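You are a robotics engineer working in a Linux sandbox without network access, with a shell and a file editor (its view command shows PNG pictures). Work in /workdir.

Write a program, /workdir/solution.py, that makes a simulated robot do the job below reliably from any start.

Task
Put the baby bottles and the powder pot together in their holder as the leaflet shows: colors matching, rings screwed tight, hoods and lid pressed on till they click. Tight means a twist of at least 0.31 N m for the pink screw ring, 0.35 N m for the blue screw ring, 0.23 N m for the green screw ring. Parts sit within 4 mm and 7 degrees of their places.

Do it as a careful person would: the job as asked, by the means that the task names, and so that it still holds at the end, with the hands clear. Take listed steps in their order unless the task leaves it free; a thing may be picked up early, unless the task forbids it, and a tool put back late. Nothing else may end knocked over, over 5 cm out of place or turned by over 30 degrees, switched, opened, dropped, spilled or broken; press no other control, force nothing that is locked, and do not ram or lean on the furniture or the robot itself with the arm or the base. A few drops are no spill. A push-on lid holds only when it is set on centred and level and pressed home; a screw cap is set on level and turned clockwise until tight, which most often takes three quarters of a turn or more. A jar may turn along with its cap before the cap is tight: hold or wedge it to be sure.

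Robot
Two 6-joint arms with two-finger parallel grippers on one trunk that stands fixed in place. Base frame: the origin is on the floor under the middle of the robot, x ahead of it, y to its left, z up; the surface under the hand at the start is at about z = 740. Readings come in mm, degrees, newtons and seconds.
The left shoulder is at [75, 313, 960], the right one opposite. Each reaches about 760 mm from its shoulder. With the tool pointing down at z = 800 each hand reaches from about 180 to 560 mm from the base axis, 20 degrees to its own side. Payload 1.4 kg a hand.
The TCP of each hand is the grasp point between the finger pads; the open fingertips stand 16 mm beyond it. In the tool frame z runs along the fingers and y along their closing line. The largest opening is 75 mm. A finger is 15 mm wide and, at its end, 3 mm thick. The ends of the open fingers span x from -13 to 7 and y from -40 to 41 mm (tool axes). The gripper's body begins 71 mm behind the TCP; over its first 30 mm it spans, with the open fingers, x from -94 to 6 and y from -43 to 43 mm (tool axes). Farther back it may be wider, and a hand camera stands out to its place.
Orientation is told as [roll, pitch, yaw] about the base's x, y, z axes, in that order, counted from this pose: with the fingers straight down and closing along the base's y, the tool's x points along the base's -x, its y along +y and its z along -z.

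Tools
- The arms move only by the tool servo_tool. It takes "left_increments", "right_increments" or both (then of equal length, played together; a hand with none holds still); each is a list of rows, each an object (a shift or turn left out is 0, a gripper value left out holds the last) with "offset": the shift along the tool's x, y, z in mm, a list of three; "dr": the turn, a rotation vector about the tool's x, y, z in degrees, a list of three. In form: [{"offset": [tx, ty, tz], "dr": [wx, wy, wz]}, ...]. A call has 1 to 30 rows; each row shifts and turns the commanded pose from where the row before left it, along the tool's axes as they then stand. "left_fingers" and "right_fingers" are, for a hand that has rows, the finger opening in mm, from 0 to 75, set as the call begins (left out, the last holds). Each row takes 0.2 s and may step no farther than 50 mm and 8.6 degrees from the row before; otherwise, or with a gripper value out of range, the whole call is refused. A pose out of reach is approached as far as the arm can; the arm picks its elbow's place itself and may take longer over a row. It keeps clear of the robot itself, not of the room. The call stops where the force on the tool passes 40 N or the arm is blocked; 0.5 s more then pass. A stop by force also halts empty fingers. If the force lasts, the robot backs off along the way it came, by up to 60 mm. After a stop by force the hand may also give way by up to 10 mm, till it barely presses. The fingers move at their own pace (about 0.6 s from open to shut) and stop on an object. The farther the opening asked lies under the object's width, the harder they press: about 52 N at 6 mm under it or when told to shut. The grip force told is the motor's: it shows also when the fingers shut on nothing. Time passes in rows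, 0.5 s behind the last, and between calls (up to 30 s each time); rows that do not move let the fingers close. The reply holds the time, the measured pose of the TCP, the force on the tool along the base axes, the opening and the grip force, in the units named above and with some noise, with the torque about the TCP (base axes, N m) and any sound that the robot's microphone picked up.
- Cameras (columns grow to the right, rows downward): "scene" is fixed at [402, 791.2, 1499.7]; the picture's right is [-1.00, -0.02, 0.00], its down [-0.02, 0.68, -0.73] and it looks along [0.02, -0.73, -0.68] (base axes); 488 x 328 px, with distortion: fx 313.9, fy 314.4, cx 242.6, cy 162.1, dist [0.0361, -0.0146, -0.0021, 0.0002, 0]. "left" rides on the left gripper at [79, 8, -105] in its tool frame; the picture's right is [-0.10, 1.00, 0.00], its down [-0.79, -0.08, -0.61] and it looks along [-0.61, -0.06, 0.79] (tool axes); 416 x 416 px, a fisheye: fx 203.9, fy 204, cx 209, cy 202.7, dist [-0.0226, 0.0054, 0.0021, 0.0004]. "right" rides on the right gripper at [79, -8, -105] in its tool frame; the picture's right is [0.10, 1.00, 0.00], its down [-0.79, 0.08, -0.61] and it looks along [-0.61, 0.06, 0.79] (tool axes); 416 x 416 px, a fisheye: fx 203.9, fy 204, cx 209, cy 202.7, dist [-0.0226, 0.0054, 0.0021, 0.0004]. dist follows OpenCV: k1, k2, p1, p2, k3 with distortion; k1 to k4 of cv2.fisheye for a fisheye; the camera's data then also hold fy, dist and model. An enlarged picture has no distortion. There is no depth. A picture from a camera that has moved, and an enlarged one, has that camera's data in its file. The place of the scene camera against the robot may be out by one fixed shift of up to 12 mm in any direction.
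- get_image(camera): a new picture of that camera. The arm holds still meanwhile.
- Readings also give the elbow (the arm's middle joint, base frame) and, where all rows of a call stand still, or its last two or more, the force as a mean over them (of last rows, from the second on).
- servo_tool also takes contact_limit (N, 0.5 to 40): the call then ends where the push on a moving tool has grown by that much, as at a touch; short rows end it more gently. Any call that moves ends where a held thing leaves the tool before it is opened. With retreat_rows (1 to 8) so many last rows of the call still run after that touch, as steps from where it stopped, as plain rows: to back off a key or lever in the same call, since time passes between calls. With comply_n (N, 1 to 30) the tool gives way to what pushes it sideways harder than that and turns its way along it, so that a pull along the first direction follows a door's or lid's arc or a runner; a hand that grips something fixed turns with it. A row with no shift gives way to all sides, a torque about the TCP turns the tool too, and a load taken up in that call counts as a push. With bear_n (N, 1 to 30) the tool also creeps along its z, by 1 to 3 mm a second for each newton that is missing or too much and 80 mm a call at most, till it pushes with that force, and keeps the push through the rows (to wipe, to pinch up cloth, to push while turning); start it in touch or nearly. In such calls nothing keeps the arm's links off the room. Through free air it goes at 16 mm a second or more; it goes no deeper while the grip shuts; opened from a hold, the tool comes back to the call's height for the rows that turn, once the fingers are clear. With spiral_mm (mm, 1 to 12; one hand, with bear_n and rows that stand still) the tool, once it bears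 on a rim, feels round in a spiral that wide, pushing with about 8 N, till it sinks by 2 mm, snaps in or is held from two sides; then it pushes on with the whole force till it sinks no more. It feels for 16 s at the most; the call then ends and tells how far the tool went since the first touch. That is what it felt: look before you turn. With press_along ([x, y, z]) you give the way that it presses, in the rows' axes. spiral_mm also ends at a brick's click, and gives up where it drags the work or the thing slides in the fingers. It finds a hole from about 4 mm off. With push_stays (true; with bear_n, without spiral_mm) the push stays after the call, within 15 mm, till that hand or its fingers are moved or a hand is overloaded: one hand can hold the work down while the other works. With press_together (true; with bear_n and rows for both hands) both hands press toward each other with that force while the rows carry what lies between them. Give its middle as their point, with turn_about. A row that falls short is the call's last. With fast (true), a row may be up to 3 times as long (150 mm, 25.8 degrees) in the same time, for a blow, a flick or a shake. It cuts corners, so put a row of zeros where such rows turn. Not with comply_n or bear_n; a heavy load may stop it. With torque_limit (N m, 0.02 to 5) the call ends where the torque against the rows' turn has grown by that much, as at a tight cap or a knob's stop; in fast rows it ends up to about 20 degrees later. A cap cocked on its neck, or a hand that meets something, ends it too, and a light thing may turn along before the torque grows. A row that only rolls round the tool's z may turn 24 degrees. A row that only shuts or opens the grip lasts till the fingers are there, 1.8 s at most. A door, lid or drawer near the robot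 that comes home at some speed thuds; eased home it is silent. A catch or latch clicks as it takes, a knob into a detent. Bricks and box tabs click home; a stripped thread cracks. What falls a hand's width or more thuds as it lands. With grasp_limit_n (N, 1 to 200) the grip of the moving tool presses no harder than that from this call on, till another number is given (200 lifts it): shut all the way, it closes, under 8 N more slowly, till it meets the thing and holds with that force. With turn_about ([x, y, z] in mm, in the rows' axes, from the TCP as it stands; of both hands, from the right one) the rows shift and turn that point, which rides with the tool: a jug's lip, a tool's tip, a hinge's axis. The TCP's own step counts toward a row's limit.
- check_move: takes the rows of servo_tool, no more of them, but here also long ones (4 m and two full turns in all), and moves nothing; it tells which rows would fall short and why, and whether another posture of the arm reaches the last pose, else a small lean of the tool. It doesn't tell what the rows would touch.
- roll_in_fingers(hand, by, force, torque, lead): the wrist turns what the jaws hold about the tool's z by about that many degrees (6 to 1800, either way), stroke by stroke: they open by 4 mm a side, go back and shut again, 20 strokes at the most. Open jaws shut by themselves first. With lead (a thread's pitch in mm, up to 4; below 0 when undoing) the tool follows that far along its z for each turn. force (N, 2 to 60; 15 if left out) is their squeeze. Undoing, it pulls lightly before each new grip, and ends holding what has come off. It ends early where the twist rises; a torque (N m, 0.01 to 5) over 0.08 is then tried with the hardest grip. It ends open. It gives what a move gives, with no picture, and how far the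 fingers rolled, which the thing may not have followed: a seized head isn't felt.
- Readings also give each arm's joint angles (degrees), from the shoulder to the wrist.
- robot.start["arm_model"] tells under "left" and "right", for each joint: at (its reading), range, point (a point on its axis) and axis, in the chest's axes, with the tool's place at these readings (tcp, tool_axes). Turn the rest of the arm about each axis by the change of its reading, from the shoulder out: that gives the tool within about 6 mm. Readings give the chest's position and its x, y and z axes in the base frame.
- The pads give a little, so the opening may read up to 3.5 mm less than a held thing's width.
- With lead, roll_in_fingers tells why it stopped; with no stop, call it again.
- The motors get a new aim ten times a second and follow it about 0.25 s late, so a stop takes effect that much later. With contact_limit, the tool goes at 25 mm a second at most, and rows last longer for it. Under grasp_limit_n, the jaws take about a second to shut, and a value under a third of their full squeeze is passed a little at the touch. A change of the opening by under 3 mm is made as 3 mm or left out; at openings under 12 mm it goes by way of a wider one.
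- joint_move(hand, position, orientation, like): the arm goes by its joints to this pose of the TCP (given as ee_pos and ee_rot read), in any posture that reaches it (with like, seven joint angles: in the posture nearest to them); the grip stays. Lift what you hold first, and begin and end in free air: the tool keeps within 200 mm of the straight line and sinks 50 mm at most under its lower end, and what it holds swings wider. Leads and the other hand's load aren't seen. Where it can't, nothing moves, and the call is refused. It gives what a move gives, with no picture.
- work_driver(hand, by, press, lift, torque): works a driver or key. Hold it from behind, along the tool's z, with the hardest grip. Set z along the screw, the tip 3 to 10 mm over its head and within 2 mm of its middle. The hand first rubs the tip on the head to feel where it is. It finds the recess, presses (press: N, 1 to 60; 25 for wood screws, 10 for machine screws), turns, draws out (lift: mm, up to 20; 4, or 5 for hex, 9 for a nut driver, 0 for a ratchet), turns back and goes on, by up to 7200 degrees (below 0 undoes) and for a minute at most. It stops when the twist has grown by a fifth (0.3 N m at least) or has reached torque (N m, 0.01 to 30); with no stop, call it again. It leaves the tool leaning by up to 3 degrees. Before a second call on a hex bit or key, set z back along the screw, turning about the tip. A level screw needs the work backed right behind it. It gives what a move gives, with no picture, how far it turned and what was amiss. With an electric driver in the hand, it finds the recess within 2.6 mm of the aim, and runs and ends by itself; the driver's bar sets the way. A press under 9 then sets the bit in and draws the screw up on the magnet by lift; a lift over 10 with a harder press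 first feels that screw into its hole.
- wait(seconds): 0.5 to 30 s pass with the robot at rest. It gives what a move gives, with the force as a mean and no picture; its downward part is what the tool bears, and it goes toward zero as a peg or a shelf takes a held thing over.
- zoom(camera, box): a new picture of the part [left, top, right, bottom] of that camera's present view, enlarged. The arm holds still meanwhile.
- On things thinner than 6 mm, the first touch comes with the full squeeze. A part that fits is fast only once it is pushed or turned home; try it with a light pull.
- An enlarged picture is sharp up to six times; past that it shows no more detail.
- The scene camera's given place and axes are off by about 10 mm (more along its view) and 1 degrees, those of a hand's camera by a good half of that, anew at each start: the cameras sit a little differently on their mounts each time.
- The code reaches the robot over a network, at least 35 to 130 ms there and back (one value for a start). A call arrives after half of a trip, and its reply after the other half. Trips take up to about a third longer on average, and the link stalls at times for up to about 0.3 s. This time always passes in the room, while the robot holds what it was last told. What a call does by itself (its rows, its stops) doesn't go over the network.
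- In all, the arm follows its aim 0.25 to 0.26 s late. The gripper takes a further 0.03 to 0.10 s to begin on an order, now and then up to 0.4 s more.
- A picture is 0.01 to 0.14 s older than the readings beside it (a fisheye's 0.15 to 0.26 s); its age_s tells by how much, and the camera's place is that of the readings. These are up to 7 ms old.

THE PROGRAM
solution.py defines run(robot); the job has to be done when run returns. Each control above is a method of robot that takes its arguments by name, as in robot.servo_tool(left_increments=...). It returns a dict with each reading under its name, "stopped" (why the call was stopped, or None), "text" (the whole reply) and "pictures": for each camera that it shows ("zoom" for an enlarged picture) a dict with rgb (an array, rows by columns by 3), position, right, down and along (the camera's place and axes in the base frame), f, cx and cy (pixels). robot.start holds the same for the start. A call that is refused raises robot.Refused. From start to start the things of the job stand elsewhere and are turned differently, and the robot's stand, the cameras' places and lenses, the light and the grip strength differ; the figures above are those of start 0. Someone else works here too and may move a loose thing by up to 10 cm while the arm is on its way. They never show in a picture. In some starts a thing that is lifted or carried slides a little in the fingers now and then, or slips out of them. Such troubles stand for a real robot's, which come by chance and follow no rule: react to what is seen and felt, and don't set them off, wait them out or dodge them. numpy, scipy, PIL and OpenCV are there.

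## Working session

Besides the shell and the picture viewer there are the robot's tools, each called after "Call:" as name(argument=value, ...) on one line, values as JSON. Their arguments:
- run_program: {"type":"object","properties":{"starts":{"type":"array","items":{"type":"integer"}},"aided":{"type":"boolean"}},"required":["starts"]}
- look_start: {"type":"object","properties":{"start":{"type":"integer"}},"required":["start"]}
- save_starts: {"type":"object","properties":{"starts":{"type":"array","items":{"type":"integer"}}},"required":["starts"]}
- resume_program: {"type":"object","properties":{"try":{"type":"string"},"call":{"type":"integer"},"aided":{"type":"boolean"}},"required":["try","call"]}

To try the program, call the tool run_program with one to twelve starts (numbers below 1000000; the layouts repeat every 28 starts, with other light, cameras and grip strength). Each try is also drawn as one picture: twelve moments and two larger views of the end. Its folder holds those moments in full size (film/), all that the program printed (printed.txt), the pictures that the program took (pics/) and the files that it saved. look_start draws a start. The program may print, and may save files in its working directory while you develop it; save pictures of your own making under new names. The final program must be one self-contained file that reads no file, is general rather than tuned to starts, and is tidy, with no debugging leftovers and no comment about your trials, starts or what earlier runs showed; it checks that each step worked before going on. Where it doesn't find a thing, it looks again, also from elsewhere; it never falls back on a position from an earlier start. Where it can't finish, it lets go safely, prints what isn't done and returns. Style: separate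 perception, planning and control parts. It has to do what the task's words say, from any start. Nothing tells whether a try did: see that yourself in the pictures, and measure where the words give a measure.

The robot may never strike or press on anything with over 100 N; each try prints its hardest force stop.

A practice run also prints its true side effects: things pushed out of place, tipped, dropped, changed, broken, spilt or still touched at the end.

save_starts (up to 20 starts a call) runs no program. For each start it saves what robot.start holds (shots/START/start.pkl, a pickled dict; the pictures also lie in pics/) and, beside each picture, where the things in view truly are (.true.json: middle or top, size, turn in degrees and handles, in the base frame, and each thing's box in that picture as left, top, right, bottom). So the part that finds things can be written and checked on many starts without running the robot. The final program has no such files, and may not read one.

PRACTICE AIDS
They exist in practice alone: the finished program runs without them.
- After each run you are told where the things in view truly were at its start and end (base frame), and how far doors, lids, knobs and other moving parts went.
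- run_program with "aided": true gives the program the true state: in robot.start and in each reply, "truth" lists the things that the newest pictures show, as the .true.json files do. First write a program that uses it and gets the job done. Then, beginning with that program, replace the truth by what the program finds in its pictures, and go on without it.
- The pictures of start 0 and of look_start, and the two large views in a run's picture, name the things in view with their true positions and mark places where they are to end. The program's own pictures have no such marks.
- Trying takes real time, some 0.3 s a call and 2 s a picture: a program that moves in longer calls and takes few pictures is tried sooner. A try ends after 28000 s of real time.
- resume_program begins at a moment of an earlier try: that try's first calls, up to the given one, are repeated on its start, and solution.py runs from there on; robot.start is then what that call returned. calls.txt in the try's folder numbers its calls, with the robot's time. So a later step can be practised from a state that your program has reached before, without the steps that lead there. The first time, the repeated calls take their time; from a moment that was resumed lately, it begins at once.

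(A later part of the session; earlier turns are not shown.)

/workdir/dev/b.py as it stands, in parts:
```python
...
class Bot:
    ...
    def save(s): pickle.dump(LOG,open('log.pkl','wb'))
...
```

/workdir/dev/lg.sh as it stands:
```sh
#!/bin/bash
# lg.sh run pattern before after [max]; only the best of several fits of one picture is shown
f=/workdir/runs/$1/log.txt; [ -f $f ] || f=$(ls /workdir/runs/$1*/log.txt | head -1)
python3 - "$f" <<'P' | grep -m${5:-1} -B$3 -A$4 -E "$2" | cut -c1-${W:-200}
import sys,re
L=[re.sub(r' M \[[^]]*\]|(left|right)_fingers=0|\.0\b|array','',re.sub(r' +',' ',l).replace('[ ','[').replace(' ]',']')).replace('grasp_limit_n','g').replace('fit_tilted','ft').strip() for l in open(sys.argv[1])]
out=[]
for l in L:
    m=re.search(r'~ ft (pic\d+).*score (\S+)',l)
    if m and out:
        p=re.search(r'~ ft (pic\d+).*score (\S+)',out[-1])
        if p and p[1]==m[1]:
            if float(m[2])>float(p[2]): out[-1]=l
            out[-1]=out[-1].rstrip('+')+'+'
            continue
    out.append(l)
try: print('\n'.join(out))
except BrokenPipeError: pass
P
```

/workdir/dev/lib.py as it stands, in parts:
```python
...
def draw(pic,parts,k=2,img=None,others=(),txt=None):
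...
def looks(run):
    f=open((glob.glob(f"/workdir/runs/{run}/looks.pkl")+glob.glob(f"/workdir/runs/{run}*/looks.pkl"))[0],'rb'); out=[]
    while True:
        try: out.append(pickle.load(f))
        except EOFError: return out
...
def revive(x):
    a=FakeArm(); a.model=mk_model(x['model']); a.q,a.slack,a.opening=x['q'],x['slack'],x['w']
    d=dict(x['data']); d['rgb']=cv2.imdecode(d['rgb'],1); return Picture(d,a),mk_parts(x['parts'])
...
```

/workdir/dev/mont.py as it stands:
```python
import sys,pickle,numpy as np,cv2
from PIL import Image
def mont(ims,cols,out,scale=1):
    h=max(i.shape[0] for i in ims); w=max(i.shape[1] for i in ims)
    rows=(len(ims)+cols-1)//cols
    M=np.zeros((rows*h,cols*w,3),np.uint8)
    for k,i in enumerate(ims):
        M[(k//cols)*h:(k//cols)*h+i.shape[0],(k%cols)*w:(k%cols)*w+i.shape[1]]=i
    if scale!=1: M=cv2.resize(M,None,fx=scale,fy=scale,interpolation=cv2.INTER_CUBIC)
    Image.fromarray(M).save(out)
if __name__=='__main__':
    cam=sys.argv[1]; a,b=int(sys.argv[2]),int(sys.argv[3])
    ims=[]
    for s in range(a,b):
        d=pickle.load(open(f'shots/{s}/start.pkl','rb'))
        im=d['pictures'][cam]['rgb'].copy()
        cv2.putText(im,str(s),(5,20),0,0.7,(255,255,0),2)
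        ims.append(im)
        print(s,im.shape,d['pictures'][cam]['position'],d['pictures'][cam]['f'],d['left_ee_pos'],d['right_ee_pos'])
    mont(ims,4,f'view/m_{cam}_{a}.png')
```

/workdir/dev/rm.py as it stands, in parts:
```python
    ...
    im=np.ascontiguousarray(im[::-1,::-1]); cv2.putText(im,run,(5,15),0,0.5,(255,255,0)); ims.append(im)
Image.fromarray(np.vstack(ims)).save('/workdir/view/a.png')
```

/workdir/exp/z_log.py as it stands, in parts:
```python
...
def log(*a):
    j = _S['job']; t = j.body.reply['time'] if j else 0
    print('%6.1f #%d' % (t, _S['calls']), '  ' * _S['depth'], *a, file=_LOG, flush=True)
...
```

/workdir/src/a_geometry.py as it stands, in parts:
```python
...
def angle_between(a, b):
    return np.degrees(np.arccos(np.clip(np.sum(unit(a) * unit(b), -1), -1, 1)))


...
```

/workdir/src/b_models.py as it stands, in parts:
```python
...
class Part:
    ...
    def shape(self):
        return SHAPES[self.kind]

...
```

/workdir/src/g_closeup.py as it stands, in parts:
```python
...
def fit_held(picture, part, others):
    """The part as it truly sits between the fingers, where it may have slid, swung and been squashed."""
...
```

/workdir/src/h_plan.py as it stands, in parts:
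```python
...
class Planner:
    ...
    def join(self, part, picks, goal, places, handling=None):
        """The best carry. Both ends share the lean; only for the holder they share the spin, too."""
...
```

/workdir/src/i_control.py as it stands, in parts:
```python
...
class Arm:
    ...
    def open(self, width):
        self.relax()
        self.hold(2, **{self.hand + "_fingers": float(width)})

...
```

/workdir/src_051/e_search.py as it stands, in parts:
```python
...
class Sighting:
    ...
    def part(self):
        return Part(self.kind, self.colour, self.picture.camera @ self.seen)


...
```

Call:
run_program(starts=[33,35,39,40], aided=true)

```text
start 33: the program ran to its end; ended at 1618 s after 891 calls; force stops 0; side effects: none; picture: runs/054_start33/film.png
truly, at the start (base frame, mm): bottle holder middle [511.0, -120.0, 757.0], turned -177.0 degrees; pink baby bottle middle [519.0, 4.0, 796.0], turned -1.0 degrees; vent tube middle [349.0, -209.0, 752.0], turned 58.0 degrees; rubber teat middle [479.0, -347.0, 758.0], turned 172.0 degrees; blue baby bottle middle [520.0, 93.0, 796.0], turned -89.0 degrees; vent tube middle [549.0, -396.0, 752.0], turned -171.0 degrees; rubber teat middle [465.0, -479.0, 758.0], turned 12.0 degrees; green baby bottle middle [422.0, 8.0, 796.0], turned -7.0 degrees; vent tube middle [711.0, -237.0, 752.0], turned -124.0 degrees; rubber teat middle [388.0, -321.0, 758.0], turned -6.0 degrees; milk powder pot middle [593.0, 40.0, 770.0], turned -103.0 degrees; pink screw ring middle [564.0, -301.0, 751.0], turned 175.0 degrees; pink bottle hood middle [381.0, 130.0, 762.0], turned -149.0 degrees; blue screw ring middle [539.0, -490.0, 751.0], turned -24.0 degrees; blue bottle hood middle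 [580.0, 188.0, 762.0], turned -68.0 degrees; green screw ring middle [516.0, -226.0, 751.0], turned -85.0 degrees
truly, at the end (base frame, mm): bottle holder middle [362.0, 18.0, 757.0], turned 90.0 degrees; pink baby bottle middle [361.0, -101.0, 804.0], turned 12.0 degrees; rubber teat middle [362.0, -23.0, 883.0], turned -164.0 degrees; blue baby bottle middle [363.0, -22.0, 804.0], turned -60.0 degrees; green baby bottle middle [363.0, 58.0, 804.0], turned 90.0 degrees; milk powder pot middle [364.0, 137.0, 778.0], turned -103.0 degrees; pink screw ring middle [361.0, -101.0, 860.0], turned -36.0 degrees; pink bottle hood middle [361.0, -101.0, 885.0], turned -114.0 degrees; blue screw ring middle [363.0, -22.0, 860.0], turned 116.0 degrees; blue bottle hood middle [363.0, -22.0, 885.0], turned -69.0 degrees; green screw ring middle [363.0, 58.0, 860.0], turned 109.0 degrees; green bottle hood middle [363.0, 58.0, 885.0], turned -46.0 degrees; pot lid middle [364.0, 137.0, 807.0], turned 113.0 degrees; thumb nut middle [409.0, 550.0, 748.0], turned 180.0 degrees; thumb nut middle [409.0, 620.0, 748.0], turned 180.0 degrees; cocoa spray button middle [569.0, 500.0, 952.0], slid to -0.0 (shut 0.0, open 4.0)
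truly, parts that move: cocoa spray button slides from 0 (shut) to 4 (open) mm: -0 at the start, -0 to -0 on the way, -0 at the end; cocoa spray collar turns from 0 (shut) to 35 (open) degrees: 0 at the start, 0 to 0 on the way, 0 at the end
holder: it slipped out of the fingers
teal vent: the hand does not get to it
amber teat: it slipped out of the fingers
All parts are in their places, tight and clicked.
time 1618 calls 891 cpu 282

start 35: the program ran to its end; ended at 1777 s after 987 calls; force stops 0; side effects: none; picture: runs/054_start35/film.png
truly, at the start (base frame, mm): bottle holder middle [732.0, -46.0, 757.0], turned -104.0 degrees; pink baby bottle middle [585.0, -9.0, 796.0], turned 23.0 degrees; vent tube middle [542.0, -186.0, 752.0], turned -97.0 degrees; rubber teat middle [485.0, -372.0, 758.0], turned -41.0 degrees; blue baby bottle middle [536.0, 331.0, 796.0], turned 24.0 degrees; vent tube middle [800.0, -290.0, 752.0], turned -128.0 degrees; rubber teat middle [610.0, -385.0, 758.0], turned -98.0 degrees; green baby bottle middle [651.0, 272.0, 796.0], turned -148.0 degrees; vent tube middle [499.0, -287.0, 752.0], turned 39.0 degrees; rubber teat middle [616.0, -485.0, 758.0], turned 87.0 degrees; milk powder pot middle [532.0, 202.0, 770.0], turned -24.0 degrees; pink screw ring middle [463.0, -111.0, 751.0], turned -1.0 degrees; pink bottle hood middle [446.0, 265.0, 762.0], turned -79.0 degrees; blue screw ring middle [516.0, -475.0, 751.0], turned 115.0 degrees; blue bottle hood middle [499.0, -24.0, 762.0], turned -127.0 degrees; green screw ring middle [577.0, -288.0, 751.0], turned -63.0 degrees
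truly, at the end (base frame, mm): bottle holder middle [446.0, -260.0, 757.0], turned -91.0 degrees; pink baby bottle middle [449.0, -140.0, 804.0], turned 23.0 degrees; rubber teat middle [447.0, -302.0, 883.0], turned -2.0 degrees; blue baby bottle middle [447.0, -219.0, 804.0], turned 57.0 degrees; green baby bottle middle [447.0, -301.0, 804.0], turned -100.0 degrees; rubber teat middle [447.0, -220.0, 883.0], turned 116.0 degrees; milk powder pot middle [444.0, -381.0, 778.0], turned -17.0 degrees; pink screw ring middle [449.0, -140.0, 860.0], turned 141.0 degrees; pink bottle hood middle [449.0, -140.0, 885.0], turned -114.0 degrees; blue screw ring middle [447.0, -219.0, 860.0], turned -102.0 degrees; blue bottle hood middle [447.0, -219.0, 885.0], turned -147.0 degrees; green screw ring middle [447.0, -301.0, 860.0], turned 90.0 degrees; green bottle hood middle [447.0, -301.0, 885.0], turned -101.0 degrees; pot lid middle [444.0, -381.0, 807.0], turned -44.0 degrees
truly, parts that move: cocoa spray button slides from 0 (shut) to 4 (open) mm: -0 at the start, -0 to -0 on the way, -0 at the end
holder: it is not where it was seen before
All parts are in their places, tight and clicked.
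time 1777 calls 987 cpu 238

start 39: the program ran to its end; ended at 1754 s after 999 calls; force stops 0; side effects: none; picture: runs/054_start39/film.png
truly, at the start (base frame, mm): bottle holder middle [566.0, 30.0, 757.0], turned -91.0 degrees; pink baby bottle middle [720.0, 413.0, 796.0], turned 9.0 degrees; vent tube middle [671.0, -362.0, 752.0], turned -117.0 degrees; rubber teat middle [424.0, -233.0, 758.0], turned -31.0 degrees; blue baby bottle middle [441.0, 161.0, 796.0], turned -152.0 degrees; vent tube middle [411.0, -403.0, 752.0], turned 109.0 degrees; rubber teat middle [414.0, -171.0, 758.0], turned 66.0 degrees; green baby bottle middle [672.0, 246.0, 796.0], turned 60.0 degrees; vent tube middle [471.0, -59.0, 752.0], turned 17.0 degrees; rubber teat middle [494.0, -405.0, 758.0], turned 123.0 degrees; milk powder pot middle [731.0, 114.0, 770.0], turned -175.0 degrees; pink screw ring middle [391.0, 64.0, 751.0], turned 150.0 degrees; pink bottle hood middle [443.0, 386.0, 762.0], turned 2.0 degrees; blue screw ring middle [781.0, -265.0, 751.0], turned 176.0 degrees; blue bottle hood middle [542.0, 300.0, 762.0], turned -42.0 degrees; green screw ring middle [517.0, -206.0, 751.0], turned 48.0 degrees
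truly, at the end (base frame, mm): bottle holder middle [382.0, 82.0, 757.0], turned -88.0 degrees; pink baby bottle middle [378.0, 202.0, 804.0], turned 104.0 degrees; vent tube middle [384.0, 42.0, 825.0], turned 61.0 degrees; blue baby bottle middle [380.0, 123.0, 804.0], turned -47.0 degrees; green baby bottle middle [384.0, 43.0, 804.0], turned 67.0 degrees; rubber teat middle [156.0, 77.0, 57.0], turned 94.0 degrees; milk powder pot middle [387.0, -37.0, 778.0], turned -129.0 degrees; pink screw ring middle [378.0, 202.0, 860.0], turned -5.0 degrees; pink bottle hood middle [378.0, 202.0, 885.0], turned 2.0 degrees; blue screw ring middle [380.0, 123.0, 860.0], turned -34.0 degrees; blue bottle hood middle [380.0, 123.0, 885.0], turned -43.0 degrees; green screw ring middle [517.0, -206.0, 751.0], turned 48.0 degrees; green bottle hood middle [387.0, 312.0, 762.0], turned -99.0 degrees; pot lid middle [387.0, -37.0, 807.0], turned 55.0 degrees; thumb nut middle [459.0, 650.0, 748.0], turned 180.0 degrees; cocoa spray button middle [619.0, 600.0, 952.0], slid to -0.0 (shut 0.0, open 4.0)
truly, parts that move: cocoa spray button slides from 0 (shut) to 4 (open) mm: -0 at the start, -0 to -0 on the way, -0 at the end; cocoa spray collar turns from 0 (shut) to 35 (open) degrees: 0 at the start, 0 to 0 on the way, 0 at the end
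holder: the left arm was stopped
teal vent: the hand does not get to it
amber teat: it does not sit right
Not done: amber teat (not found), green hood, green ring
time 1754 calls 999 cpu 323

start 40: the program ran to its end; ended at 1572 s after 911 calls; force stops 0; side effects: bb teat2 on the floor; picture: runs/054_start40/film.png
truly, at the start (base frame, mm): bottle holder middle [564.0, -160.0, 757.0], turned 84.0 degrees; pink baby bottle middle [563.0, 102.0, 796.0], turned -119.0 degrees; vent tube middle [405.0, -366.0, 752.0], turned 27.0 degrees; rubber teat middle [501.0, -434.0, 758.0], turned 115.0 degrees; blue baby bottle middle [429.0, -9.0, 796.0], turned 0.0 degrees; vent tube middle [630.0, -460.0, 756.0], turned 51.0 degrees; rubber teat middle [320.0, -540.0, 758.0], turned 15.0 degrees; green baby bottle middle [604.0, 280.0, 796.0], turned -110.0 degrees; vent tube middle [678.0, -389.0, 752.0], turned -157.0 degrees; rubber teat middle [463.0, -184.0, 758.0], turned 177.0 degrees; milk powder pot middle [472.0, 100.0, 770.0], turned -48.0 degrees; pink screw ring middle [306.0, -340.0, 751.0], turned -44.0 degrees; pink bottle hood middle [427.0, 215.0, 762.0], turned 136.0 degrees; blue screw ring middle [399.0, -110.0, 751.0], turned -48.0 degrees; blue bottle hood middle [356.0, 71.0, 762.0], turned -30.0 degrees; green screw ring middle [399.0, -489.0, 751.0], turned 124.0 degrees
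truly, at the end (base frame, mm): bottle holder middle [357.0, 17.0, 757.0], turned 89.0 degrees; pink baby bottle middle [355.0, -103.0, 804.0], turned -108.0 degrees; blue baby bottle middle [356.0, -23.0, 804.0], turned 3.0 degrees; green baby bottle middle [357.0, 57.0, 804.0], turned -110.0 degrees; vent tube middle [358.0, 57.0, 825.0], turned 150.0 degrees; rubber teat middle [265.0, -198.0, 11.0], turned -160.0 degrees; milk powder pot middle [359.0, 136.0, 778.0], turned -48.0 degrees; pink screw ring middle [355.0, -103.0, 860.0], turned 105.0 degrees; pink bottle hood middle [355.0, -103.0, 885.0], turned 95.0 degrees; blue screw ring middle [356.0, -23.0, 860.0], turned 58.0 degrees; blue bottle hood middle [356.0, -23.0, 885.0], turned -29.0 degrees; green screw ring middle [399.0, -489.0, 751.0], turned 124.0 degrees; green bottle hood middle [398.0, 393.0, 762.0], turned -109.0 degrees; pot lid middle [359.0, 136.0, 807.0], turned -101.0 degrees; thumb nut middle [409.0, 500.0, 748.0], turned 180.0 degrees; thumb nut middle [409.0, 570.0, 748.0], turned 180.0 degrees
truly, parts that move: cocoa spray button slides from 0 (shut) to 4 (open) mm: -0 at the start, -0 to -0 on the way, -0 at the end; cocoa spray collar turns from 0 (shut) to 35 (open) degrees: 0 at the start, 0 to 0 on the way, 0 at the end
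blue bottle: it slipped out of the fingers
amber teat: it does not sit right
Not done: amber teat (not found), green hood, green ring
time 1572 calls 911 cpu 235
```

```bash
cd /workdir/dev; W=175 ./lg.sh 054_start39 "does not sit right" 26 1 2>/dev/null; echo; W=175 ./lg.sh 054_start40 "does not sit right" 26 1 2>/dev/null
```

```text
884.9 #514 ~ ft pic163 amber teat@[380.3 44.9 882.4]/1 d[-0.2 0. 0.3] score 0.64 [rubber teat [383, 42, 891] yaw 124 tilt 1 z[873, 910]]
884.9 #514 look_at_held -> None inside [-0.8 -0.2 20.6] axis [-12. 5. -99.]
884.9 #514 lower_on -> [380.6 45.3 868.1]
884.9 #514 is_down False
884.9 #514 lowered [-0.3 -0.4 6.3]
886.2 #515 sight_seat R green well@[380.7 44.1 768.]/0
887.5 #517 look_at_held R
887.5 #518 ~ ft pic165 amber teat@[426.8 18.6 917.]/0 d[0.1 -0. -0.1] score 0.64 [rubber teat [427, 16, 926] yaw 124 tilt 0 z[907, 944]]
887.5 #518 look_at_held -> None inside [-0.9 -0.1 20.7] axis [-12. 4. -99.]
887.5 #519 ~ fit_parts pic166 ['bottle', 'vent'] Fit q0.74 s0.90 d[1.2 1.3 0.5]
887.5 #519 ~ overlap vent 0.93
887.5 #519 sight_seat -> T[379.4 44.8 886.] yaw -10 lean 7
887.5 #519 lower_on R green well@[381.7 43.7 768.]/0 T[379.4 44.8 886.] yaw -10 lean 7 2.00
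891.4 #522 ~ ft pic167 amber teat@[384.5 44.2 885.8]/1 d[0. 0.1 0.] score 0.65 [rubber teat [386, 42, 894] yaw 124 tilt 0 z[876, 912]]
891.4 #522 ~ fit_parts pic167 ['bottle', 'vent'] Fit q0.76 s0.52 d[-1.7 0.1 1.8]
891.4 #522 GATE pic167 teat prior [382.81, 44.96, 865.54] d [-1.7 0.1 1.8]
898 #526 centre [-5.4 1.1 -10.5] -> [2.3 2.5 -12.1] 4
899.7 #527 look_at_held R
899.7 #528 ~ ft pic168 amber teat@[378.1 44.2 881.4]/9 d[0.9 -0.1 0.] score 0.64 [rubber teat [378, 41, 891] yaw 124 tilt 9 z[870, 913]]
899.7 #528 look_at_held -> None inside [-3.2 0.6 20.8] axis [5. -3. -100.]
899.7 #528 lower_on -> [381.1 45. 867.3]
899.7 #528 is_down True
899.7 #528 lowered [-1.8 -0.4 6.2]
901.1 #529 . r 2 right_fingers=44 T[373.8 43.9 893.2] yaw -10 lean 5 F [1.21, 1.11, 1.25] w 43.7 thud
902.7 #530 inspect R amber teat@[381.7 43.7 873.]/0 [381.1 45. 867.3]
902.7 #531 ~ ft pic169 amber teat@[380.8 43.5 871.1]/4 d[-0.3 -1.5 -4.2] score 0.00 [vent tube [384, 42, 825] yaw 61 tilt 0 z[775, 875]]+
902.7 #531 MISHAP it does not sit right
902.7 #531 MISHAP it does not sit right

741.3 #422 look_at_held -> None inside [7.6 0.7 29.2] axis [-48. 1. -88.]
741.3 #422 lower_on -> [364.9 66. 864.5]
741.3 #422 is_down False
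741.3 #422 lowered [-2. -0.1 -0.4]
742.7 #423 sight_seat R green well@[365.4 65.8 768.]/0
744.7 #425 ~ review pic132 moved ['pink hood [8. -5. 0.]'] gone []
744.7 #425 look_at_held R
744.7 #426 ~ ft pic133 amber teat@[408.2 90.6 916.5]/2 d[-1.1 -0.8 0.5] score 0.68 [rubber teat [391, 82, 937] yaw -172 tilt 17 z[913, 960]]
744.7 #426 look_at_held -> None inside [8.7 0.4 28.] axis [-50. 3. -86.]
744.7 #427 ~ fit_parts pic134 ['bottle', 'vent'] Fit q0.82 s0.79 d[0.3 1. -3.]
744.7 #427 ~ overlap vent 0.84
744.7 #427 sight_seat -> T[366.2 58.6 890.5] yaw 28 lean 30
744.7 #427 lower_on R green well@[371.1 62. 768.]/0 T[366.2 58.6 890.5] yaw 28 lean 30 2.00
748.6 #430 ~ ft pic135 amber teat@[370.3 59.5 883.4]/3 d[-1.3 -1. 0.7] score 0.67 [rubber teat [356, 55, 902] yaw -173 tilt 18 z[878, 926]]
748.6 #430 ~ fit_parts pic135 ['bottle', 'vent'] Fit q0.89 s0.48 d[-2.1 -2.9 1.9]
748.6 #430 GATE pic135 teat prior [371.4, 62.97, 861.96] d [-2.1 -2.9 1.9]
753.7 #433 centre [-2.4 -0.2 -11.6] -> [-0.4 -0.5 -11.1] 3
755.1 #434 look_at_held R
755.1 #435 ~ ft pic136 amber teat@[365.5 58.7 874.9]/9 d[-3. -1.5 1.1] score 0.61 [rubber teat [355, 56, 892] yaw -173 tilt 18 z[868, 916]]
755.1 #435 look_at_held -> None inside [13.1 0.5 23.3] axis [-62. 3. -78.]
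755.1 #435 lower_on -> [369.3 60. 863.8]
755.1 #435 is_down True
755.1 #435 lowered [-4.9 -1.9 3.1]
758 #437 . r 5 T[366.8 57.2 945.1] yaw 28 lean 30 F [-0.3, 0.1, -2.6] w 44.1 thud, thud, thud, thud
758 #437 inspect R amber teat@[371.1 62. 873.]/0 [369.3 60. 863.8]
758 #438 ~ ft pic137 amber teat@[364.2 63.1 878.2]/21 d[-5.1 6. 1.] score 0.02 [vent tube [358, 57, 825] yaw 150 tilt 0 z[775, 875]]+
758 #438 MISHAP it does not sit right
758 #438 MISHAP it does not sit right
```

```bash
cd /workdir/dev; W=175 ./lg.sh 054_start39 "does not sit right" 72 0 2>/dev/null | head -48 | grep -v "overlap\|look_at_held R$\|sight_seat"
```

```text
836.4 #476 ~ ft pic150 amber teat@[379.3 202.4 872.4]/1 d[0.3 -0.3 0.1] score 0.69 [rubber teat [376, 203, 883] yaw 66 tilt 0 z[865, 901]]
836.4 #476 look_at_held -> None inside [3.1 -0. 23.7] axis [-47. -0. -88.]
836.4 #476 lower_on -> [379.4 201.6 864.5]
836.4 #476 is_down True
836.4 #476 lowered [-0.1 0.8 -0.]
839.3 #478 inspect L amber teat@[376.2 201.4 873.]/0 [379.4 201.6 864.5]
839.3 #479 ~ ft pic151 amber teat@[377.2 203.1 873.8]/1 d[-2.2 1.5 1.4] score 0.87 [rubber teat [377, 203, 883] yaw 66 tilt 0 z[865, 901]]
839.3 #479 === step, cpu 245
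839.3 #479 take R Carry(right amber teat@[491.5 -398.7 748.]/0 lean 7 -> seat [383. 42. 873.] lean 7 cost 1)
848.1 #485 ~ judge pic153 Sight 0.91 amber teat@[493.9 -404. 748.5]/0 d[2.4 -5.4 0.5] [rubber teat [494, -405, 758] yaw 123 tilt 0 z[740, 776]]
852 #487 centre [0.1 -1.6 -0.6] -> [0.1 -1.6 -0.6] 0
852 #487 DESC [-0.1 1.6 0.6] q3 82 droop [0.1 0.2 -0.3 0.6 0. 0.1] calls 2 grace 0
855 #488 . r 6 g=4  T[491.3 -401.9 761.2] yaw -10 lean 7 F [-0.27, 0.27, 1.08] w 20.9
856.5 #489 take -> True
856.5 #489 seat R green well@[383. 41.5 768.]/0
860.8 #492 ~ ft pic155 amber teat@[409.7 -3.5 922.]/1 d[0.2 0.2 0.] score 0.70 [rubber teat [412, -6, 931] yaw 123 tilt 1 z[913, 949]]
860.8 #492 look_at_held -> None inside [-0.5 0.2 20.9] axis [-12. 0. -99.]
860.8 #493 ~ fit_parts pic156 ['bottle', 'vent'] Fit q0.82 s0.82 d[0.7 0.6 1.1]
860.8 #493 lower_on R green well@[379.8 43.9 768.]/0 T[377.5 44.8 886.8] yaw -10 lean 7 0.00
864.7 #496 ~ ft pic157 amber teat@[383.5 45.2 887.7]/1 d[-0. 0.1 0.1] score 0.65 [rubber teat [386, 43, 896] yaw 123 tilt 1 z[877, 914]]
864.7 #496 ~ fit_parts pic157 ['bottle', 'vent'] Fit q0.93 s0.56 d[-0.2 0.6 2.1]
864.7 #496 GATE pic157 teat prior [380.5, 44.49, 866.1] d [-0.2 0.6 2.1]
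868.2 #498 centre [-3.2 -0.2 -11.5] -> [-0.3 0. -13.2] 2
870 #500 ~ ft pic158 amber teat@[381.9 46.8 883.7]/1 d[0.1 -0. 0.4] score 0.64 [rubber teat [385, 44, 893] yaw 124 tilt 1 z[874, 911]]
870 #500 look_at_held -> None inside [-0.6 -0.1 20.4] axis [-12. 4. -99.]
870 #500 lower_on -> [380.3 45.1 868.2]
870 #500 is_down False
870 #500 lowered [1.6 1.6 7.5]
872.6 #504 ~ ft pic160 amber teat@[425.1 17.5 918.]/0 d[0.2 -0.1 -0.3] score 0.61 [rubber teat [427, 15, 927] yaw 124 tilt 0 z[908, 945]]
872.6 #504 look_at_held -> None inside [-0.8 -0.2 20.8] axis [-12. 5. -99.]
872.6 #505 ~ fit_parts pic161 ['bottle', 'vent'] Fit q0.87 s0.89 d[0.1 0.8 2.]
872.6 #505 lower_on R green well@[380.7 44.1 768.]/0 T[377.4 44.7 887.5] yaw -10 lean 7 0.00
876.5 #508 ~ ft pic162 amber teat@[383.3 45. 886.9]/1 d[0.1 -0. -0.1] score 0.64 [rubber teat [385, 43, 895] yaw 124 tilt 0 z[877, 913]]
876.5 #508 ~ fit_parts pic162 ['bottle', 'vent'] Fit q0.92 s0.53 d[-0.3 0.4 1.1]
876.5 #508 GATE pic162 teat prior [380.83, 44.91, 866.99] d [-0.3 0.4 1.1]
883.1 #512 centre [-2.8 0.3 -10.8] -> [0.9 2.2 -14.7] 4
884.9 #514 ~ ft pic163 amber teat@[380.3 44.9 882.4]/1 d[-0.2 0. 0.3] score 0.64 [rubber teat [383, 42, 891] yaw 124 tilt 1 z[873, 910]]
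884.9 #514 look_at_held -> None inside [-0.8 -0.2 20.6] axis [-12. 5. -99.]
```

```bash
cd /workdir/dev; W=175 ./lg.sh 054_start40 "does not sit right" 72 0 2>/dev/null | head -48 | grep -v "overlap\|look_at_held R$\|sight_seat"
```

```text
685.8 #383 lower_on -> [373.1 -100.6 784.2]
685.8 #383 is_down True
685.8 #383 lowered [-2.4 -2.1 2.4]
689.8 #385 inspect L teal vent@[377.2 -95.1 862.5]/0 [373.1 -100.6 776.2]
689.8 #386 ~ ft pic119 teal vent@[372.1 -98. 863.3]/3 d[-1. 2.6 -0.4] score 0.96 [vent tube [356, -104, 825] yaw -43 tilt 0 z[775, 875]]
689.8 #386 === step, cpu 175
689.8 #386 take R Carry(right amber teat@[480.4 -179.9 748.]/0 lean 15 -> seat [375. 65. 873.] lean 15 cost 1.7)
699.8 #392 ~ judge pic121 Sight 0.91 amber teat@[475.4 -179.1 746.5]/0 d[-0. 0.3 -1.5] [rubber teat [463, -184, 758] yaw 177 tilt 0 z[740, 776]]
705.7 #395 centre [2. 1.7 1.5] -> [0.4 0.7 1.4] 1
705.7 #395 DESC [-0.4 -0.7 -1.4] q3 90 droop [-0. 0. -0.1 0.3 0.2 -0.] calls 3 grace 0
708.7 #396 . r 6 g=4  T[472.7 -180.6 759.8] yaw 19 lean 15 F [-0.12, 0, 0.16] w 22.5
710.3 #397 take -> True
710.3 #397 seat R green well@[374.7 64.9 768.]/0
713.2 #399 ~ review pic122 moved ['pink well [-15. 3. 0.]', 'blue well [-15. 3. 0.]', 'green well [-15. 3. 0.]', 'yellow well [-15. 3. 0.]', 'yellow lid [-15. 11. 0.]', 'pink 
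713.2 #400 ~ ft pic123 amber teat@[421. 37.7 910.5]/11 d[-0.2 1. -8.4] score 0.62 [rubber teat [420, 25, 927] yaw 176 tilt 1 z[909, 945]]
713.2 #400 look_at_held -> None inside [6. 0.8 29.] axis [-43. 1. -90.]
713.2 #401 ~ fit_parts pic124 ['bottle', 'vent'] Fit q0.76 s0.82 d[-1.8 -1.1 1.3]
713.2 #401 lower_on R green well@[359.6 67.9 768.]/0 T[351.9 62.9 895.] yaw 24 lean 25 0.00
718.2 #404 ~ ft pic125 amber teat@[367.2 70. 892.4]/2 d[5.1 2.5 -1.4] score 0.66 [rubber teat [342, 61, 913] yaw -179 tilt 11 z[891, 935]]+
718.2 #404 ~ fit_parts pic125 ['bottle', 'vent'] Fit q0.06 s0.69 d[-0.4 -0.4 0.1]
718.2 #404 GATE pic125 teat prior [357.79, 66.82, 866.26] d [0. 0. 0.]
725.2 #408 centre [-3.1 0.7 -25.8] -> [-1.5 0.4 -25.6] 4
727.4 #410 ~ ft pic126 amber teat@[367.6 73.1 870.2]/24 d[3.7 2.9 -12.6] score 0.63 [rubber teat [344, 65, 893] yaw -179 tilt 11 z[871, 916]]+
727.4 #410 look_at_held -> None inside [2.4 -0. 20.9] axis [-27. 1. -96.]
727.4 #410 lower_on -> [357.8 66.8 866.3]
727.4 #410 is_down False
727.4 #410 lowered [3.7 2.3 7.8]
731 #414 ~ ft pic128 amber teat@[404.7 40.5 916.1]/1 d[0.3 0.2 -0.1] score 0.59 [rubber teat [395, 31, 926] yaw -179 tilt 1 z[908, 944]]+
731 #414 look_at_held -> None inside [2.1 0.1 21.1] axis [-27. 1. -96.]
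731 #415 ~ fit_parts pic129 ['bottle', 'vent'] Fit q0.81 s0.79 d[-0.6 0.2 -0.5]
731 #415 lower_on R green well@[365.4 65.8 768.]/0 T[361.6 64.1 885.4] yaw 24 lean 16 0.00
735.2 #418 ~ ft pic130 amber teat@[365.4 66.7 880.3]/12 d[-0.6 0.8 -9.4] score 0.66 [rubber teat [349, 61, 902] yaw -178 tilt 1 z[883, 921]]+
735.2 #418 ~ fit_parts pic130 ['bottle', 'vent'] Fit q0.86 s0.54 d[8.1 -4.3 -2.3]
735.2 #418 GATE pic130 teat prior [364.87, 65.97, 864.5] d [0. 0. 0.]
739.1 #420 centre [-1.5 -0.1 -16.5] -> [0. 0.5 -15.2] 2
741.3 #422 ~ ft pic131 amber teat@[364.5 66.5 871.9]/12 d[-1.9 0.1 -8.9] score 0.65 [rubber teat [348, 61, 892] yaw -177 tilt 4 z[873, 912]]
741.3 #422 look_at_held -> None inside [7.6 0.7 29.2] axis [-48. 1. -88.]
741.3 #422 lower_on -> [364.9 66. 864.5]
```

```bash
cd /workdir/dev; cat > tw.py <<'E'
import sys,re,glob
for pat in sys.argv[1:]:
  for run in sorted(glob.glob(f'/workdir/runs/{pat}')):
    try: L=open(run+'/log.txt').read().split('\n')
    except Exception: continue
    out=[]; kind=None
    for i,l in enumerate(L):
        m=re.search(r'take [LR] Carry\((\w+) \w+ (\w+)@',l)
        if m: kind=m[2]; hand=m[1][0]
        m=re.search(r'grasp_limit_n=(\d+).* lean (-?\d+) .* w (\S+)',l)
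        if m and kind=='teat': out.append(f'| {hand} g{m[1]} l{m[2]} w{m[3]}')
        m=re.search(r'lowered \[(.*)\]',l)
        if m and kind=='teat': out.append('%.0f%s'%(float(m[1].split()[2]),'' if 'True' in L[i-1] else '!'))
        if kind=='teat' and 'MISHAP' in l and out and out[-1]!='X': out.append('X')
    if out: print(run[14:],' '.join(out))
E
python3 tw.py '04[3-9]*' '05*'
```

```text
043_start1 | l g8 l-10 w21.3 1 | r g8 l10 w21.1 9! -2 | r g8 l25 w21.6 9! 2
043_start3 | l g8 l-1 w21.6 | r g8 l0 w20.4 | l g8 l-5 w20.0 -10 | r g8 l5 w21.8 2 | r g8 l32 w25.6 0 X
043_start4 | r g8 l13 w21.4 11! 2 | r g8 l7 w20.4 0 | r g8 l5 w20.6 6! 2
044_start1 | l g8 l-5 w20.8 2 | r g8 l10 w19.8 10! 2 | r g8 l25 w20.8 5
044_start2 | l g8 l6 w21.3 0 | r g8 l8 w21.6 0 | r g8 l13 w20.9 9! 0
044_start20 | r g8 l5 w22.7 1 | r g8 l5 w21.8 -0 | r g8 l5 w22.1 1
044_start4 | r g8 l13 w20.9 12! 3 | r g8 l8 w20.4 16! 2 | r g8 l5 w20.9 1
045_start1 | l g8 l-5 w20.2 11! 3 | r g8 l10 w21.1 8! 4 | r g8 l25 w19.9 12! 8! 9! X
045_start2 | l g8 l5 w27.3 4 | r g8 l8 w21.6 -3 | r g8 l13 w21.6 -1
045_start20 | r g8 l5 w21.4 1 | r g8 l5 w22.1 0 | r g8 l5 w21.1 11! 2
045_start4 | r g8 l12 w21.1 1 | r g8 l7 w20.4 4 | r g8 l5 w20.4 -2
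046_start20 | r g8 l5 w21.1 12! 3
046_start4 | r g8 l8 w21.6 -1
047_start4 | r g8 l8 w20.4 -0
048_start20 | r g8 l5 w21.4 10! 1
048_start4 | r g8 l8 w22.3 4
049_start1 | l g8 l-5 w21.4 8! 13! 2 | r g8 l10 w21.1 -1 | r g8 l26 w19.5 9! 11! 12! X | r g8 l37 w21.3 | r g8 l8 w20.6 4
049_start11 | l g8 l27 w20.5 3 | r g8 l-10 w22.0 1 | r g8 l8 w22.0 2
049_start12 | r g8 l15 w20.7 7! 9! 10! X | r g8 l-5 w20.8 12! 2 | r g8 l5 w21.4 2 | r g8 l7 w21.5 2
049_start20 | r g8 l5 w21.4 0 | r g8 l5 w21.1 2 | r g8 l5 w22.1 3
049_start3 | l g8 l-1 w22.2 | r g8 l0 w20.4 | l g8 l-5 w21.8 6! 5 X | r g8 l5 w21.0 1 | r g8 l27 w20.4 11! 2
049_start4 | r g8 l13 w20.6 9! 9! 2 | r g8 l8 w20.4 8! 3 | r g8 l5 w22.3 2
049_start7 | r g8 l23 w22.0 | r g8 l0 w23.4 | r g8 l0 w22.0 | r g8 l-1 w22.3 | r g8 l0 w22.7
050_start1 | r g1 l0 w25.2 | r g2 l0 w23.2 | r g3 l0 w23.8 | r g4 l0 w22.2 | r g6 l0 w27.9 | r g8 l0 w26.2 | r g2 l0 w33.4 | r g3 l0 w21.8
050_start4 | r g1 l0 w25.0 | r g2 l0 w24.5 | r g3 l0 w18.7 | r g4 l0 w21.6 | r g6 l0 w21.4 | r g8 l0 w19.2 | r g2 l0 w24.7 | r g3 l0 w22.6
052_start20 | r g4 l5 w24.6 -3 | r g4 l5 w23.7 2 | r g4 l5 w22.4 8! 1 X | r g4 l15 w24.3 4
052_start3 | l g4 l0 w20.8 | r g4 l0 w22.4 | l g4 l0 w19.6 -8 | r g4 l6 w22.4 4 | r g4 l26 w0.0 X | r g4 l39 w28.6 | r g4 l6 w21.8 6! 7! 5! 3
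052_start4 | r g4 l12 w22.1 2 | r g4 l7 w22.1 2 | r g4 l5 w24.0 1
054_start33 | r g4 l13 w24.2 X | r g4 l-8 w22.6 8! 0 | r g4 l5 w20.1 0 | r g4 l5 w24.5 -4
054_start35 | r g4 l3 w20.0 | r g4 l5 w22.1 -1 | r g4 l17 w22.6 2 | r g4 l25 w22.1 1
054_start39 | r g4 l-16 w22.0 12! 6 | l g4 l27 w22.3 -0 | r g4 l7 w20.9 8! 6! 6 X
054_start40 | r g4 l15 w22.5 8! -0! 3 X | r g4 l5 w20.1 -4 | r g4 l7 w22.5 6
```

```bash
cd /workdir/dev; cat > hv.py <<'E'
from lib import *
# hv.py run n n ...: held part: prior (left) and fit (right)
L=looks(sys.argv[1]); ims=[]
for a in sys.argv[2:]:
    x=[l for l in L if l['n']==int(a)][0]; pic,P=revive(x); part=P[x['held']]; O=[p for p in P if p is not part]
    found,score=fit_held(pic,part,O); k=400/pic.rgb.shape[1]
    print(a,'w',x['w'],'d',found.centre-part.centre,'tilt',angle_between(found.axis,Z),score)
    col=[draw(pic,[p],k=k,others=O)[:400,:400] for p in (part,found)]; cv2.putText(col[0],a,(4,14),0,0.5,(255,255,0)); ims.append(np.vstack(col))
Image.fromarray(np.hstack(ims)).save('/workdir/view/a.png')
E
OMP_NUM_THREADS=1 python3 hv.py 054_start40 123 128 130
```

```text
123 w 22.5 d [-0.22  0.96 -8.41] tilt 10.647623190447359 0.617442683682638
128 w 22.5 d [ 0.25  0.22 -0.11] tilt 0.6422242312510288 0.5851742803346305
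130 w 22.5 d [ 0.46  0.16 -0.66] tilt 1.0338122646452383 0.5878496232159729
```

View /workdir/view/a.png

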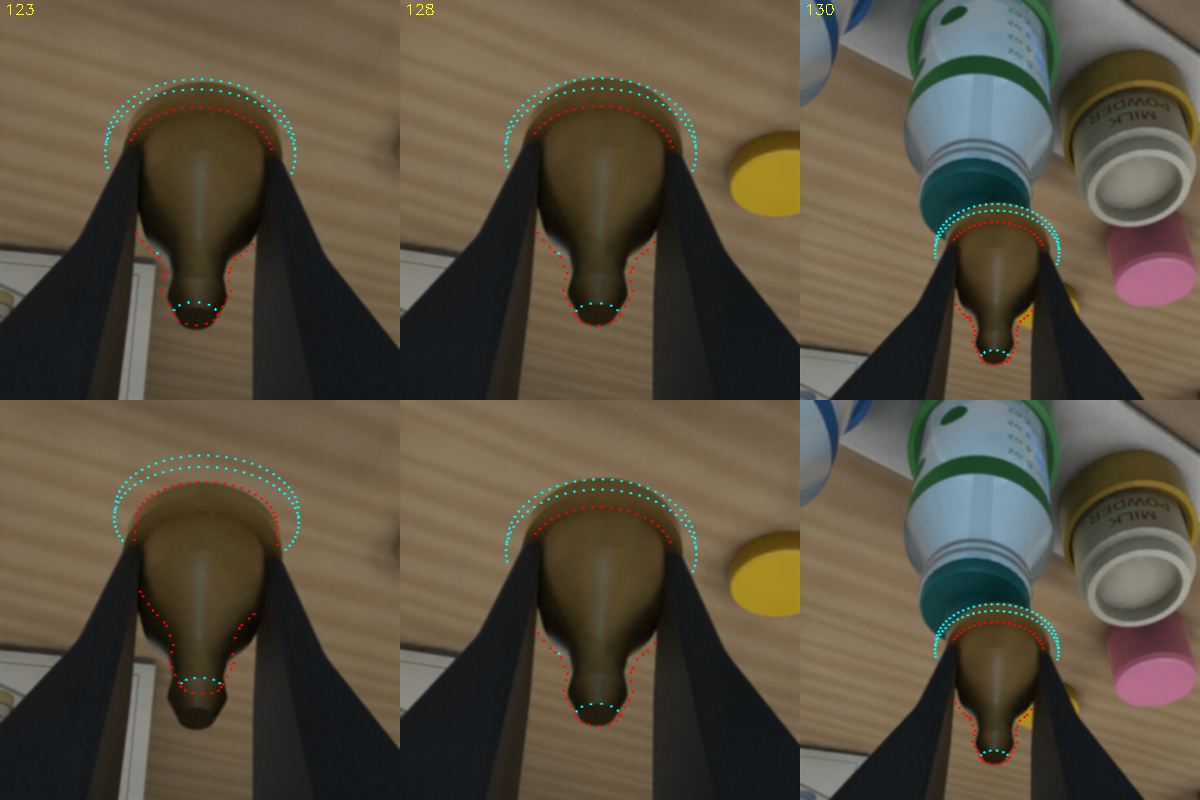

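```bash
cd /workdir; sed -n 60,296p src/c_vision.py
```

```text
        angle = seen = np.minimum(length(plane), 1.6)[..., None]
        for _ in range(4):
            angle = angle + seen - self.bent(angle)
        return np.concatenate([unit(plane) * np.sin(angle), np.cos(angle)], -1)

    def covers(self, pixels, margin=3.0):
        inside = np.all((pixels >= margin) & (pixels <= self.size - 1 - margin), -1)
        return inside & (length(pixels - self.middle) < 222 - margin) if self.fisheye else inside


class Picture:
    """A hand camera's picture with its lens, its colour maps and the arm's state when it was taken."""

    def __init__(self, data, arm):
        self.lens, self.model, self.q, self.slack = Lens(data), arm.model, arm.q, arm.slack
        self.rgb = cv2.GaussianBlur(data["rgb"].astype(np.float32), (0, 0), 0.7)
        self.opening, self.gripper = arm.opening, gripper_blocks(arm.opening)
        self.maps, self.shows_faint = {}, False
        self.locate()

    def locate(self):
        self.tool = self.model.tool(self.q, self.slack)
        self.camera = self.tool @ self.model.mount
        self.eye = self.camera[:3, 3]

    def pixel_size(self, point):
        return length(point - self.eye) / self.lens.focal[0]

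    def pixels(self, points):
        return self.lens.project(apply(inverse(self.camera), points))

    def rays(self, pixels):
        return self.lens.rays(pixels) @ self.camera[:3, :3].T

    def on_level(self, pixels, z):
        rays = self.rays(pixels)
        return self.eye + rays * ((z - self.eye[2]) / np.minimum(rays[..., 2:], -1e-3))

    def paint(self, part):
        return self.colour(part.colour, part.shape.vivid)

    def painted(self, shape):
        return shape.painted | shape.faint if self.shows_faint else shape.painted

    def colour(self, name, vivid=1.0):
        """How much each pixel looks like the colour, from 0 to 1."""
        if (name, vivid) not in self.maps:
            chroma = log_chroma(self.rgb) - self.model.tint + WOOD_TINT
            strength, light = length(chroma), self.rgb.max(-1)
            if name == "wood":
                match = ramp(length(chroma - WOOD_TINT), 0.15, 0.08)
            elif name == "cream":
                match = ramp(length(chroma - 0.45 * WOOD_TINT), 0.16, 0.08) * ramp(light, 55, 75)
            elif name == "grey":
                match = ramp(strength, 0.4, 0.25)
            else:
                hue, spread, low, high = COLOURS[name]
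                match = ramp(np.abs(wrap(heading(chroma) - hue)), 1.4 * spread, 0.7 * spread)
                match *= ramp(strength / vivid - low, -0.09, 0.09) * ramp(strength - high, 0.09, -0.09)
                match *= ramp(light, 25, 45)
            self.maps[name, vivid] = match.astype(np.float32)
        return self.maps[name, vivid]

    def hidden(self, points, others=()):
        """Which points lie behind the gripper or behind one of the given parts."""
        return occluded(self.eye, points, [(b, self.tool) for b in self.gripper] + [(p.shape, p.pose) for p in others])

    def grid(self, step):
        columns, rows = (np.arange(step / 2 - 0.5, size, step) for size in self.lens.size)
        return np.stack(np.meshgrid(columns, rows), -1)

    def open_view(self, parts=()):
        """A mask of the pixels that show neither the gripper nor one of the parts."""
        pixels = self.grid(4)
        blocked = self.hidden(self.eye + 900.0 * self.rays(pixels.reshape(-1, 2))).reshape(pixels.shape[:2])
        blocked = ndimage.binary_dilation(blocked | ~self.lens.covers(pixels)).astype(np.uint8)
        blocked = cv2.resize(blocked, self.rgb.shape[1::-1], interpolation=cv2.INTER_NEAREST)
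        for part in parts:
            if self.sees(part.centre, -30):
                hull = cv2.convexHull(np.round(self.pixels(part.skin)).astype(np.int32))
                cv2.fillConvexPoly(blocked, hull, 1)
                cv2.polylines(blocked, [hull], True, 1, int(8 / self.pixel_size(part.centre)) + 1)
        return blocked == 0

    def sees(self, point, margin=3.0):
        return (point - self.eye) @ self.camera[:3, 2] > 10 and self.lens.covers(self.pixels(point), margin)


@dataclass
class Outline:
    """Edge points of a part as a picture should show them."""
    points: np.ndarray
    pixels: np.ndarray
    normals: np.ndarray
    coloured: np.ndarray
    share: float


@dataclass
class Fit:
    """The motion that lays parts on a picture, how well their edges then agree and how much of them shows."""
    motion: np.ndarray
    quality: float = 0.0
    share: float = 0.0


def outline(picture, part, others=()):
    """The visible edges; the normal of a colour edge points away from the colour."""
    shape, local = part.shape, np.linalg.inv(part.pose)
    eye = apply(local, picture.eye)
    points, tangents = shape.edges(eye, max(2.5 * picture.pixel_size(part.centre), 1.6))
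    world = apply(part.pose, points)
    pixels = picture.pixels(world)
    normals = unit(picture.pixels(apply(part.pose, points + 0.1 * tangents)) - pixels)[:, ::-1] * [1, -1]
    sight = points - eye
    reach, _ = shape.hit(eye, sight * (1 - 1.0 / length(sight))[:, None])
    paint, face = [], []
    for sign in (-1, 1):
        t, segment = shape.hit(eye, picture.rays(pixels + 1.6 * sign * normals) @ local[:3, :3].T)
        paint.append(np.isfinite(t) & picture.painted(shape)[segment])
        face.append(np.where(np.isfinite(t), segment, -1))
    normals[paint[1] & ~paint[0]] *= -1
    own = (reach > 1) & (face[0] != face[1])
    shown = own & picture.lens.covers(pixels)
    shown[shown] = ~picture.hidden(world[shown], others)
    return Outline(world[shown], pixels[shown], normals[shown], (paint[0] != paint[1])[shown],
                   shown.sum() / max(own.sum(), 1))


def best_shift(picture, edges, reach):
    """The shift in the picture that best lays the colour edges of (part, outline) pairs on the colours' borders."""
    step = max(1.0, reach / 14)
    line = np.arange(-reach, reach + 0.01, step)
    shifts = np.stack(np.meshgrid(line, line), -1).reshape(-1, 1, 2)
    pick = slice(None, None, sum(edge.coloured.sum() for _, edge in edges) // 100 + 1)
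    scores = []
    for part, edge in edges:
        if edge.coloured.any():
            pixels, gap = edge.pixels[edge.coloured][pick], max(1.5, step) * edge.normals[edge.coloured][pick]
            match = picture.paint(part)
            scores.append(sample(match, shifts + pixels - gap) - sample(match, shifts + pixels + gap))
    return shifts[np.argmax(np.hstack(scores).mean(1) - 0.05 * length(shifts[:, 0]) / reach), 0]


def find_edges(picture, part, edge, reach):
    """For each model point: how far along its normal the picture's edge lies, and how clear it is."""
    offsets = np.arange(-np.ceil(reach) - 2.5, np.ceil(reach) + 2.6, 0.5)
    line = edge.pixels[:, None] + offsets[:, None] * edge.normals[:, None]
    rgb, match = sample(picture.rgb, line), sample(picture.paint(part), line)
    change = length(rgb[:, 6:-4] - rgb[:, 4:-6]) / (rgb.mean((1, 2))[:, None] + 15)
    border = np.clip(match[:, :-10] - match[:, 10:], 0, 1)
    offsets = offsets[5:-5]
    gate = np.where(edge.coloured[:, None], 0.15 + border, 1.0)
    score = np.sqrt(change) * gate * np.exp(-0.5 * (offsets / (1.2 * reach)) ** 2)
    score[:, 1:-1] *= (change[:, 1:-1] >= change[:, :-2]) & (change[:, 1:-1] >= change[:, 2:])
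    best = score[:, 1:-1].argmax(1) + 1
    rows = np.arange(len(best))
    before, peak, after = (change[rows, best + k] for k in (-1, 0, 1))
    fine = np.clip(0.5 * (before - after) / np.minimum(before - 2 * peak + after, -1e-6), -1, 1)
    clear = ramp(peak, 0.015, 0.06) * (score[rows, best] > 0)
    trust = np.where(edge.coloured, 0.2 + 0.8 * ramp(border[rows, best], 0, 0.5), 0.5)
    return offsets[best] + 0.5 * fine, clear * trust


def fit_edges(picture, parts, search, spread, tilt=0.0, others=(), axes=np.eye(3), pivot=None):
    """Fits parts, as one rigid body, to the picture's edges, from a guess that is off by up to search mm.

    spread and tilt tell how far the body may shift along each of the axes and turn about them, at the pivot.
    """
    doubts = (np.maximum(np.broadcast_to(v, 3), 1e-3) for v in (spread, tilt))
    prior = block_diag(*(axes @ np.diag(doubt ** -2.0) @ axes.T for doubt in doubts))
    pivot = np.mean([part.centre for part in parts], 0) if pivot is None else pivot
    pixel = picture.pixel_size(pivot)
    state = np.zeros(6)

    def motion():
        return shifted(turned(pose(), turn(state[3:]), pivot), state[:3])

    def visible_edges():
        now = [part.at(motion() @ part.pose) for part in parts]
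        edges = [(part, outline(picture, part, [*others, *(p for p in now if p is not part)])) for part in now]
        return [(part, edge) for part, edge in edges if len(edge.points)]

    edges = visible_edges()
    if search > 2.5 * pixel and sum(edge.coloured.sum() for _, edge in edges) >= 8:
        wanted = picture.rays(picture.pixels(pivot) + best_shift(picture, edges, search / pixel))
        across = (np.eye(3) - np.outer(wanted, wanted)) / 0.05
        state[:3] = np.linalg.solve(across + prior[:3, :3], across @ (picture.eye - pivot))
    for reach in np.geomspace(max(3.0, min(search, 3.5) / pixel), 2.0, 5):
        edges = visible_edges()
        if sum(len(edge.points) for _, edge in edges) < 12:
            return Fit(pose())
        found = [find_edges(picture, part, edge, reach) for part, edge in edges]
        offset, clear = (np.concatenate(column) for column in zip(*found))
        points, pixels, normals, coloured = (np.concatenate([getattr(edge, key) for _, edge in edges])
                                             for key in ("points", "pixels", "normals", "coloured"))
        slope = np.stack([np.sum((picture.pixels(points + 0.1 * a) - pixels) * normals, 1) / 0.1
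                          for a in np.eye(3)], 1)
        slope, step = np.c_[slope, np.radians(1.0) * np.cross(points - pivot - state[:3], slope)], np.zeros(6)
        for width in (reach, 0.6 * reach, 0.4 * reach, 0.4 * reach):
            miss = offset - slope @ step
            weight = clear / (1 + (miss / width) ** 2) ** 2 * min(1.0, 60 / len(clear)) / 0.5 ** 2
            normal = slope.T @ (weight[:, None] * slope)
            step = np.linalg.solve(normal + prior, slope.T @ (weight * offset) - prior @ state)
        state += step
    close = np.abs(offset - slope @ step) < max(0.8, 0.4 / pixel)
    judged = coloured if coloured.sum() >= 8 else np.ones(len(close), bool)
    return Fit(motion(), float(np.mean((clear * close)[judged])), max(edge.share for _, edge in edges))


def fit_parts(picture, parts, *settings):
    """Fits the parts' edges. From close by, faint faces may or may not show their colour; the better reading counts."""
    either, options = not picture.lens.fisheye and any(part.shape.faint.any() for part in parts), []
    for picture.shows_faint in (False, True)[:1 + either]:
        options.append((fit_edges(picture, parts, *settings), picture.shows_faint))
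    fit, picture.shows_faint = max(options, key=lambda option: option[0].quality)
    return fit


def overlap(picture, part, others=()):
    """How well the colour fills the part's painted faces, and only those, from 0 to 1."""
    shape, local = part.shape, np.linalg.inv(part.pose)
    corners = picture.pixels(apply(part.pose, box([-shape.radius, shape.radius], [-shape.radius, shape.radius],
                                                  [0, shape.height])))
    lines = np.linspace(corners.min(0) - 2, corners.max(0) + 2, 40 if shape.height > 90 else 26)
    pixels = np.stack(np.meshgrid(*lines.T), -1).reshape(-1, 2)
    rays = picture.rays(pixels)
    t, segment = shape.hit(apply(local, picture.eye), rays @ local[:3, :3].T)
    on = np.isfinite(t)
    points = picture.eye + rays * np.where(on, t - 0.5, length(part.centre - picture.eye) + 60)[:, None]
    shown = picture.lens.covers(pixels) & ~picture.hidden(points, others)
    painted = on & picture.painted(shape)[segment]
    if (painted & shown).sum() < 6:
        return 0.0
    match = sample(picture.paint(part), pixels[:, None])[:, 0] * shown
    stray = match[~painted] * np.where(on[~painted], 0.3, 1.0)
    return float(match[painted].sum() / ((painted & shown).sum() + stray.sum()))
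```

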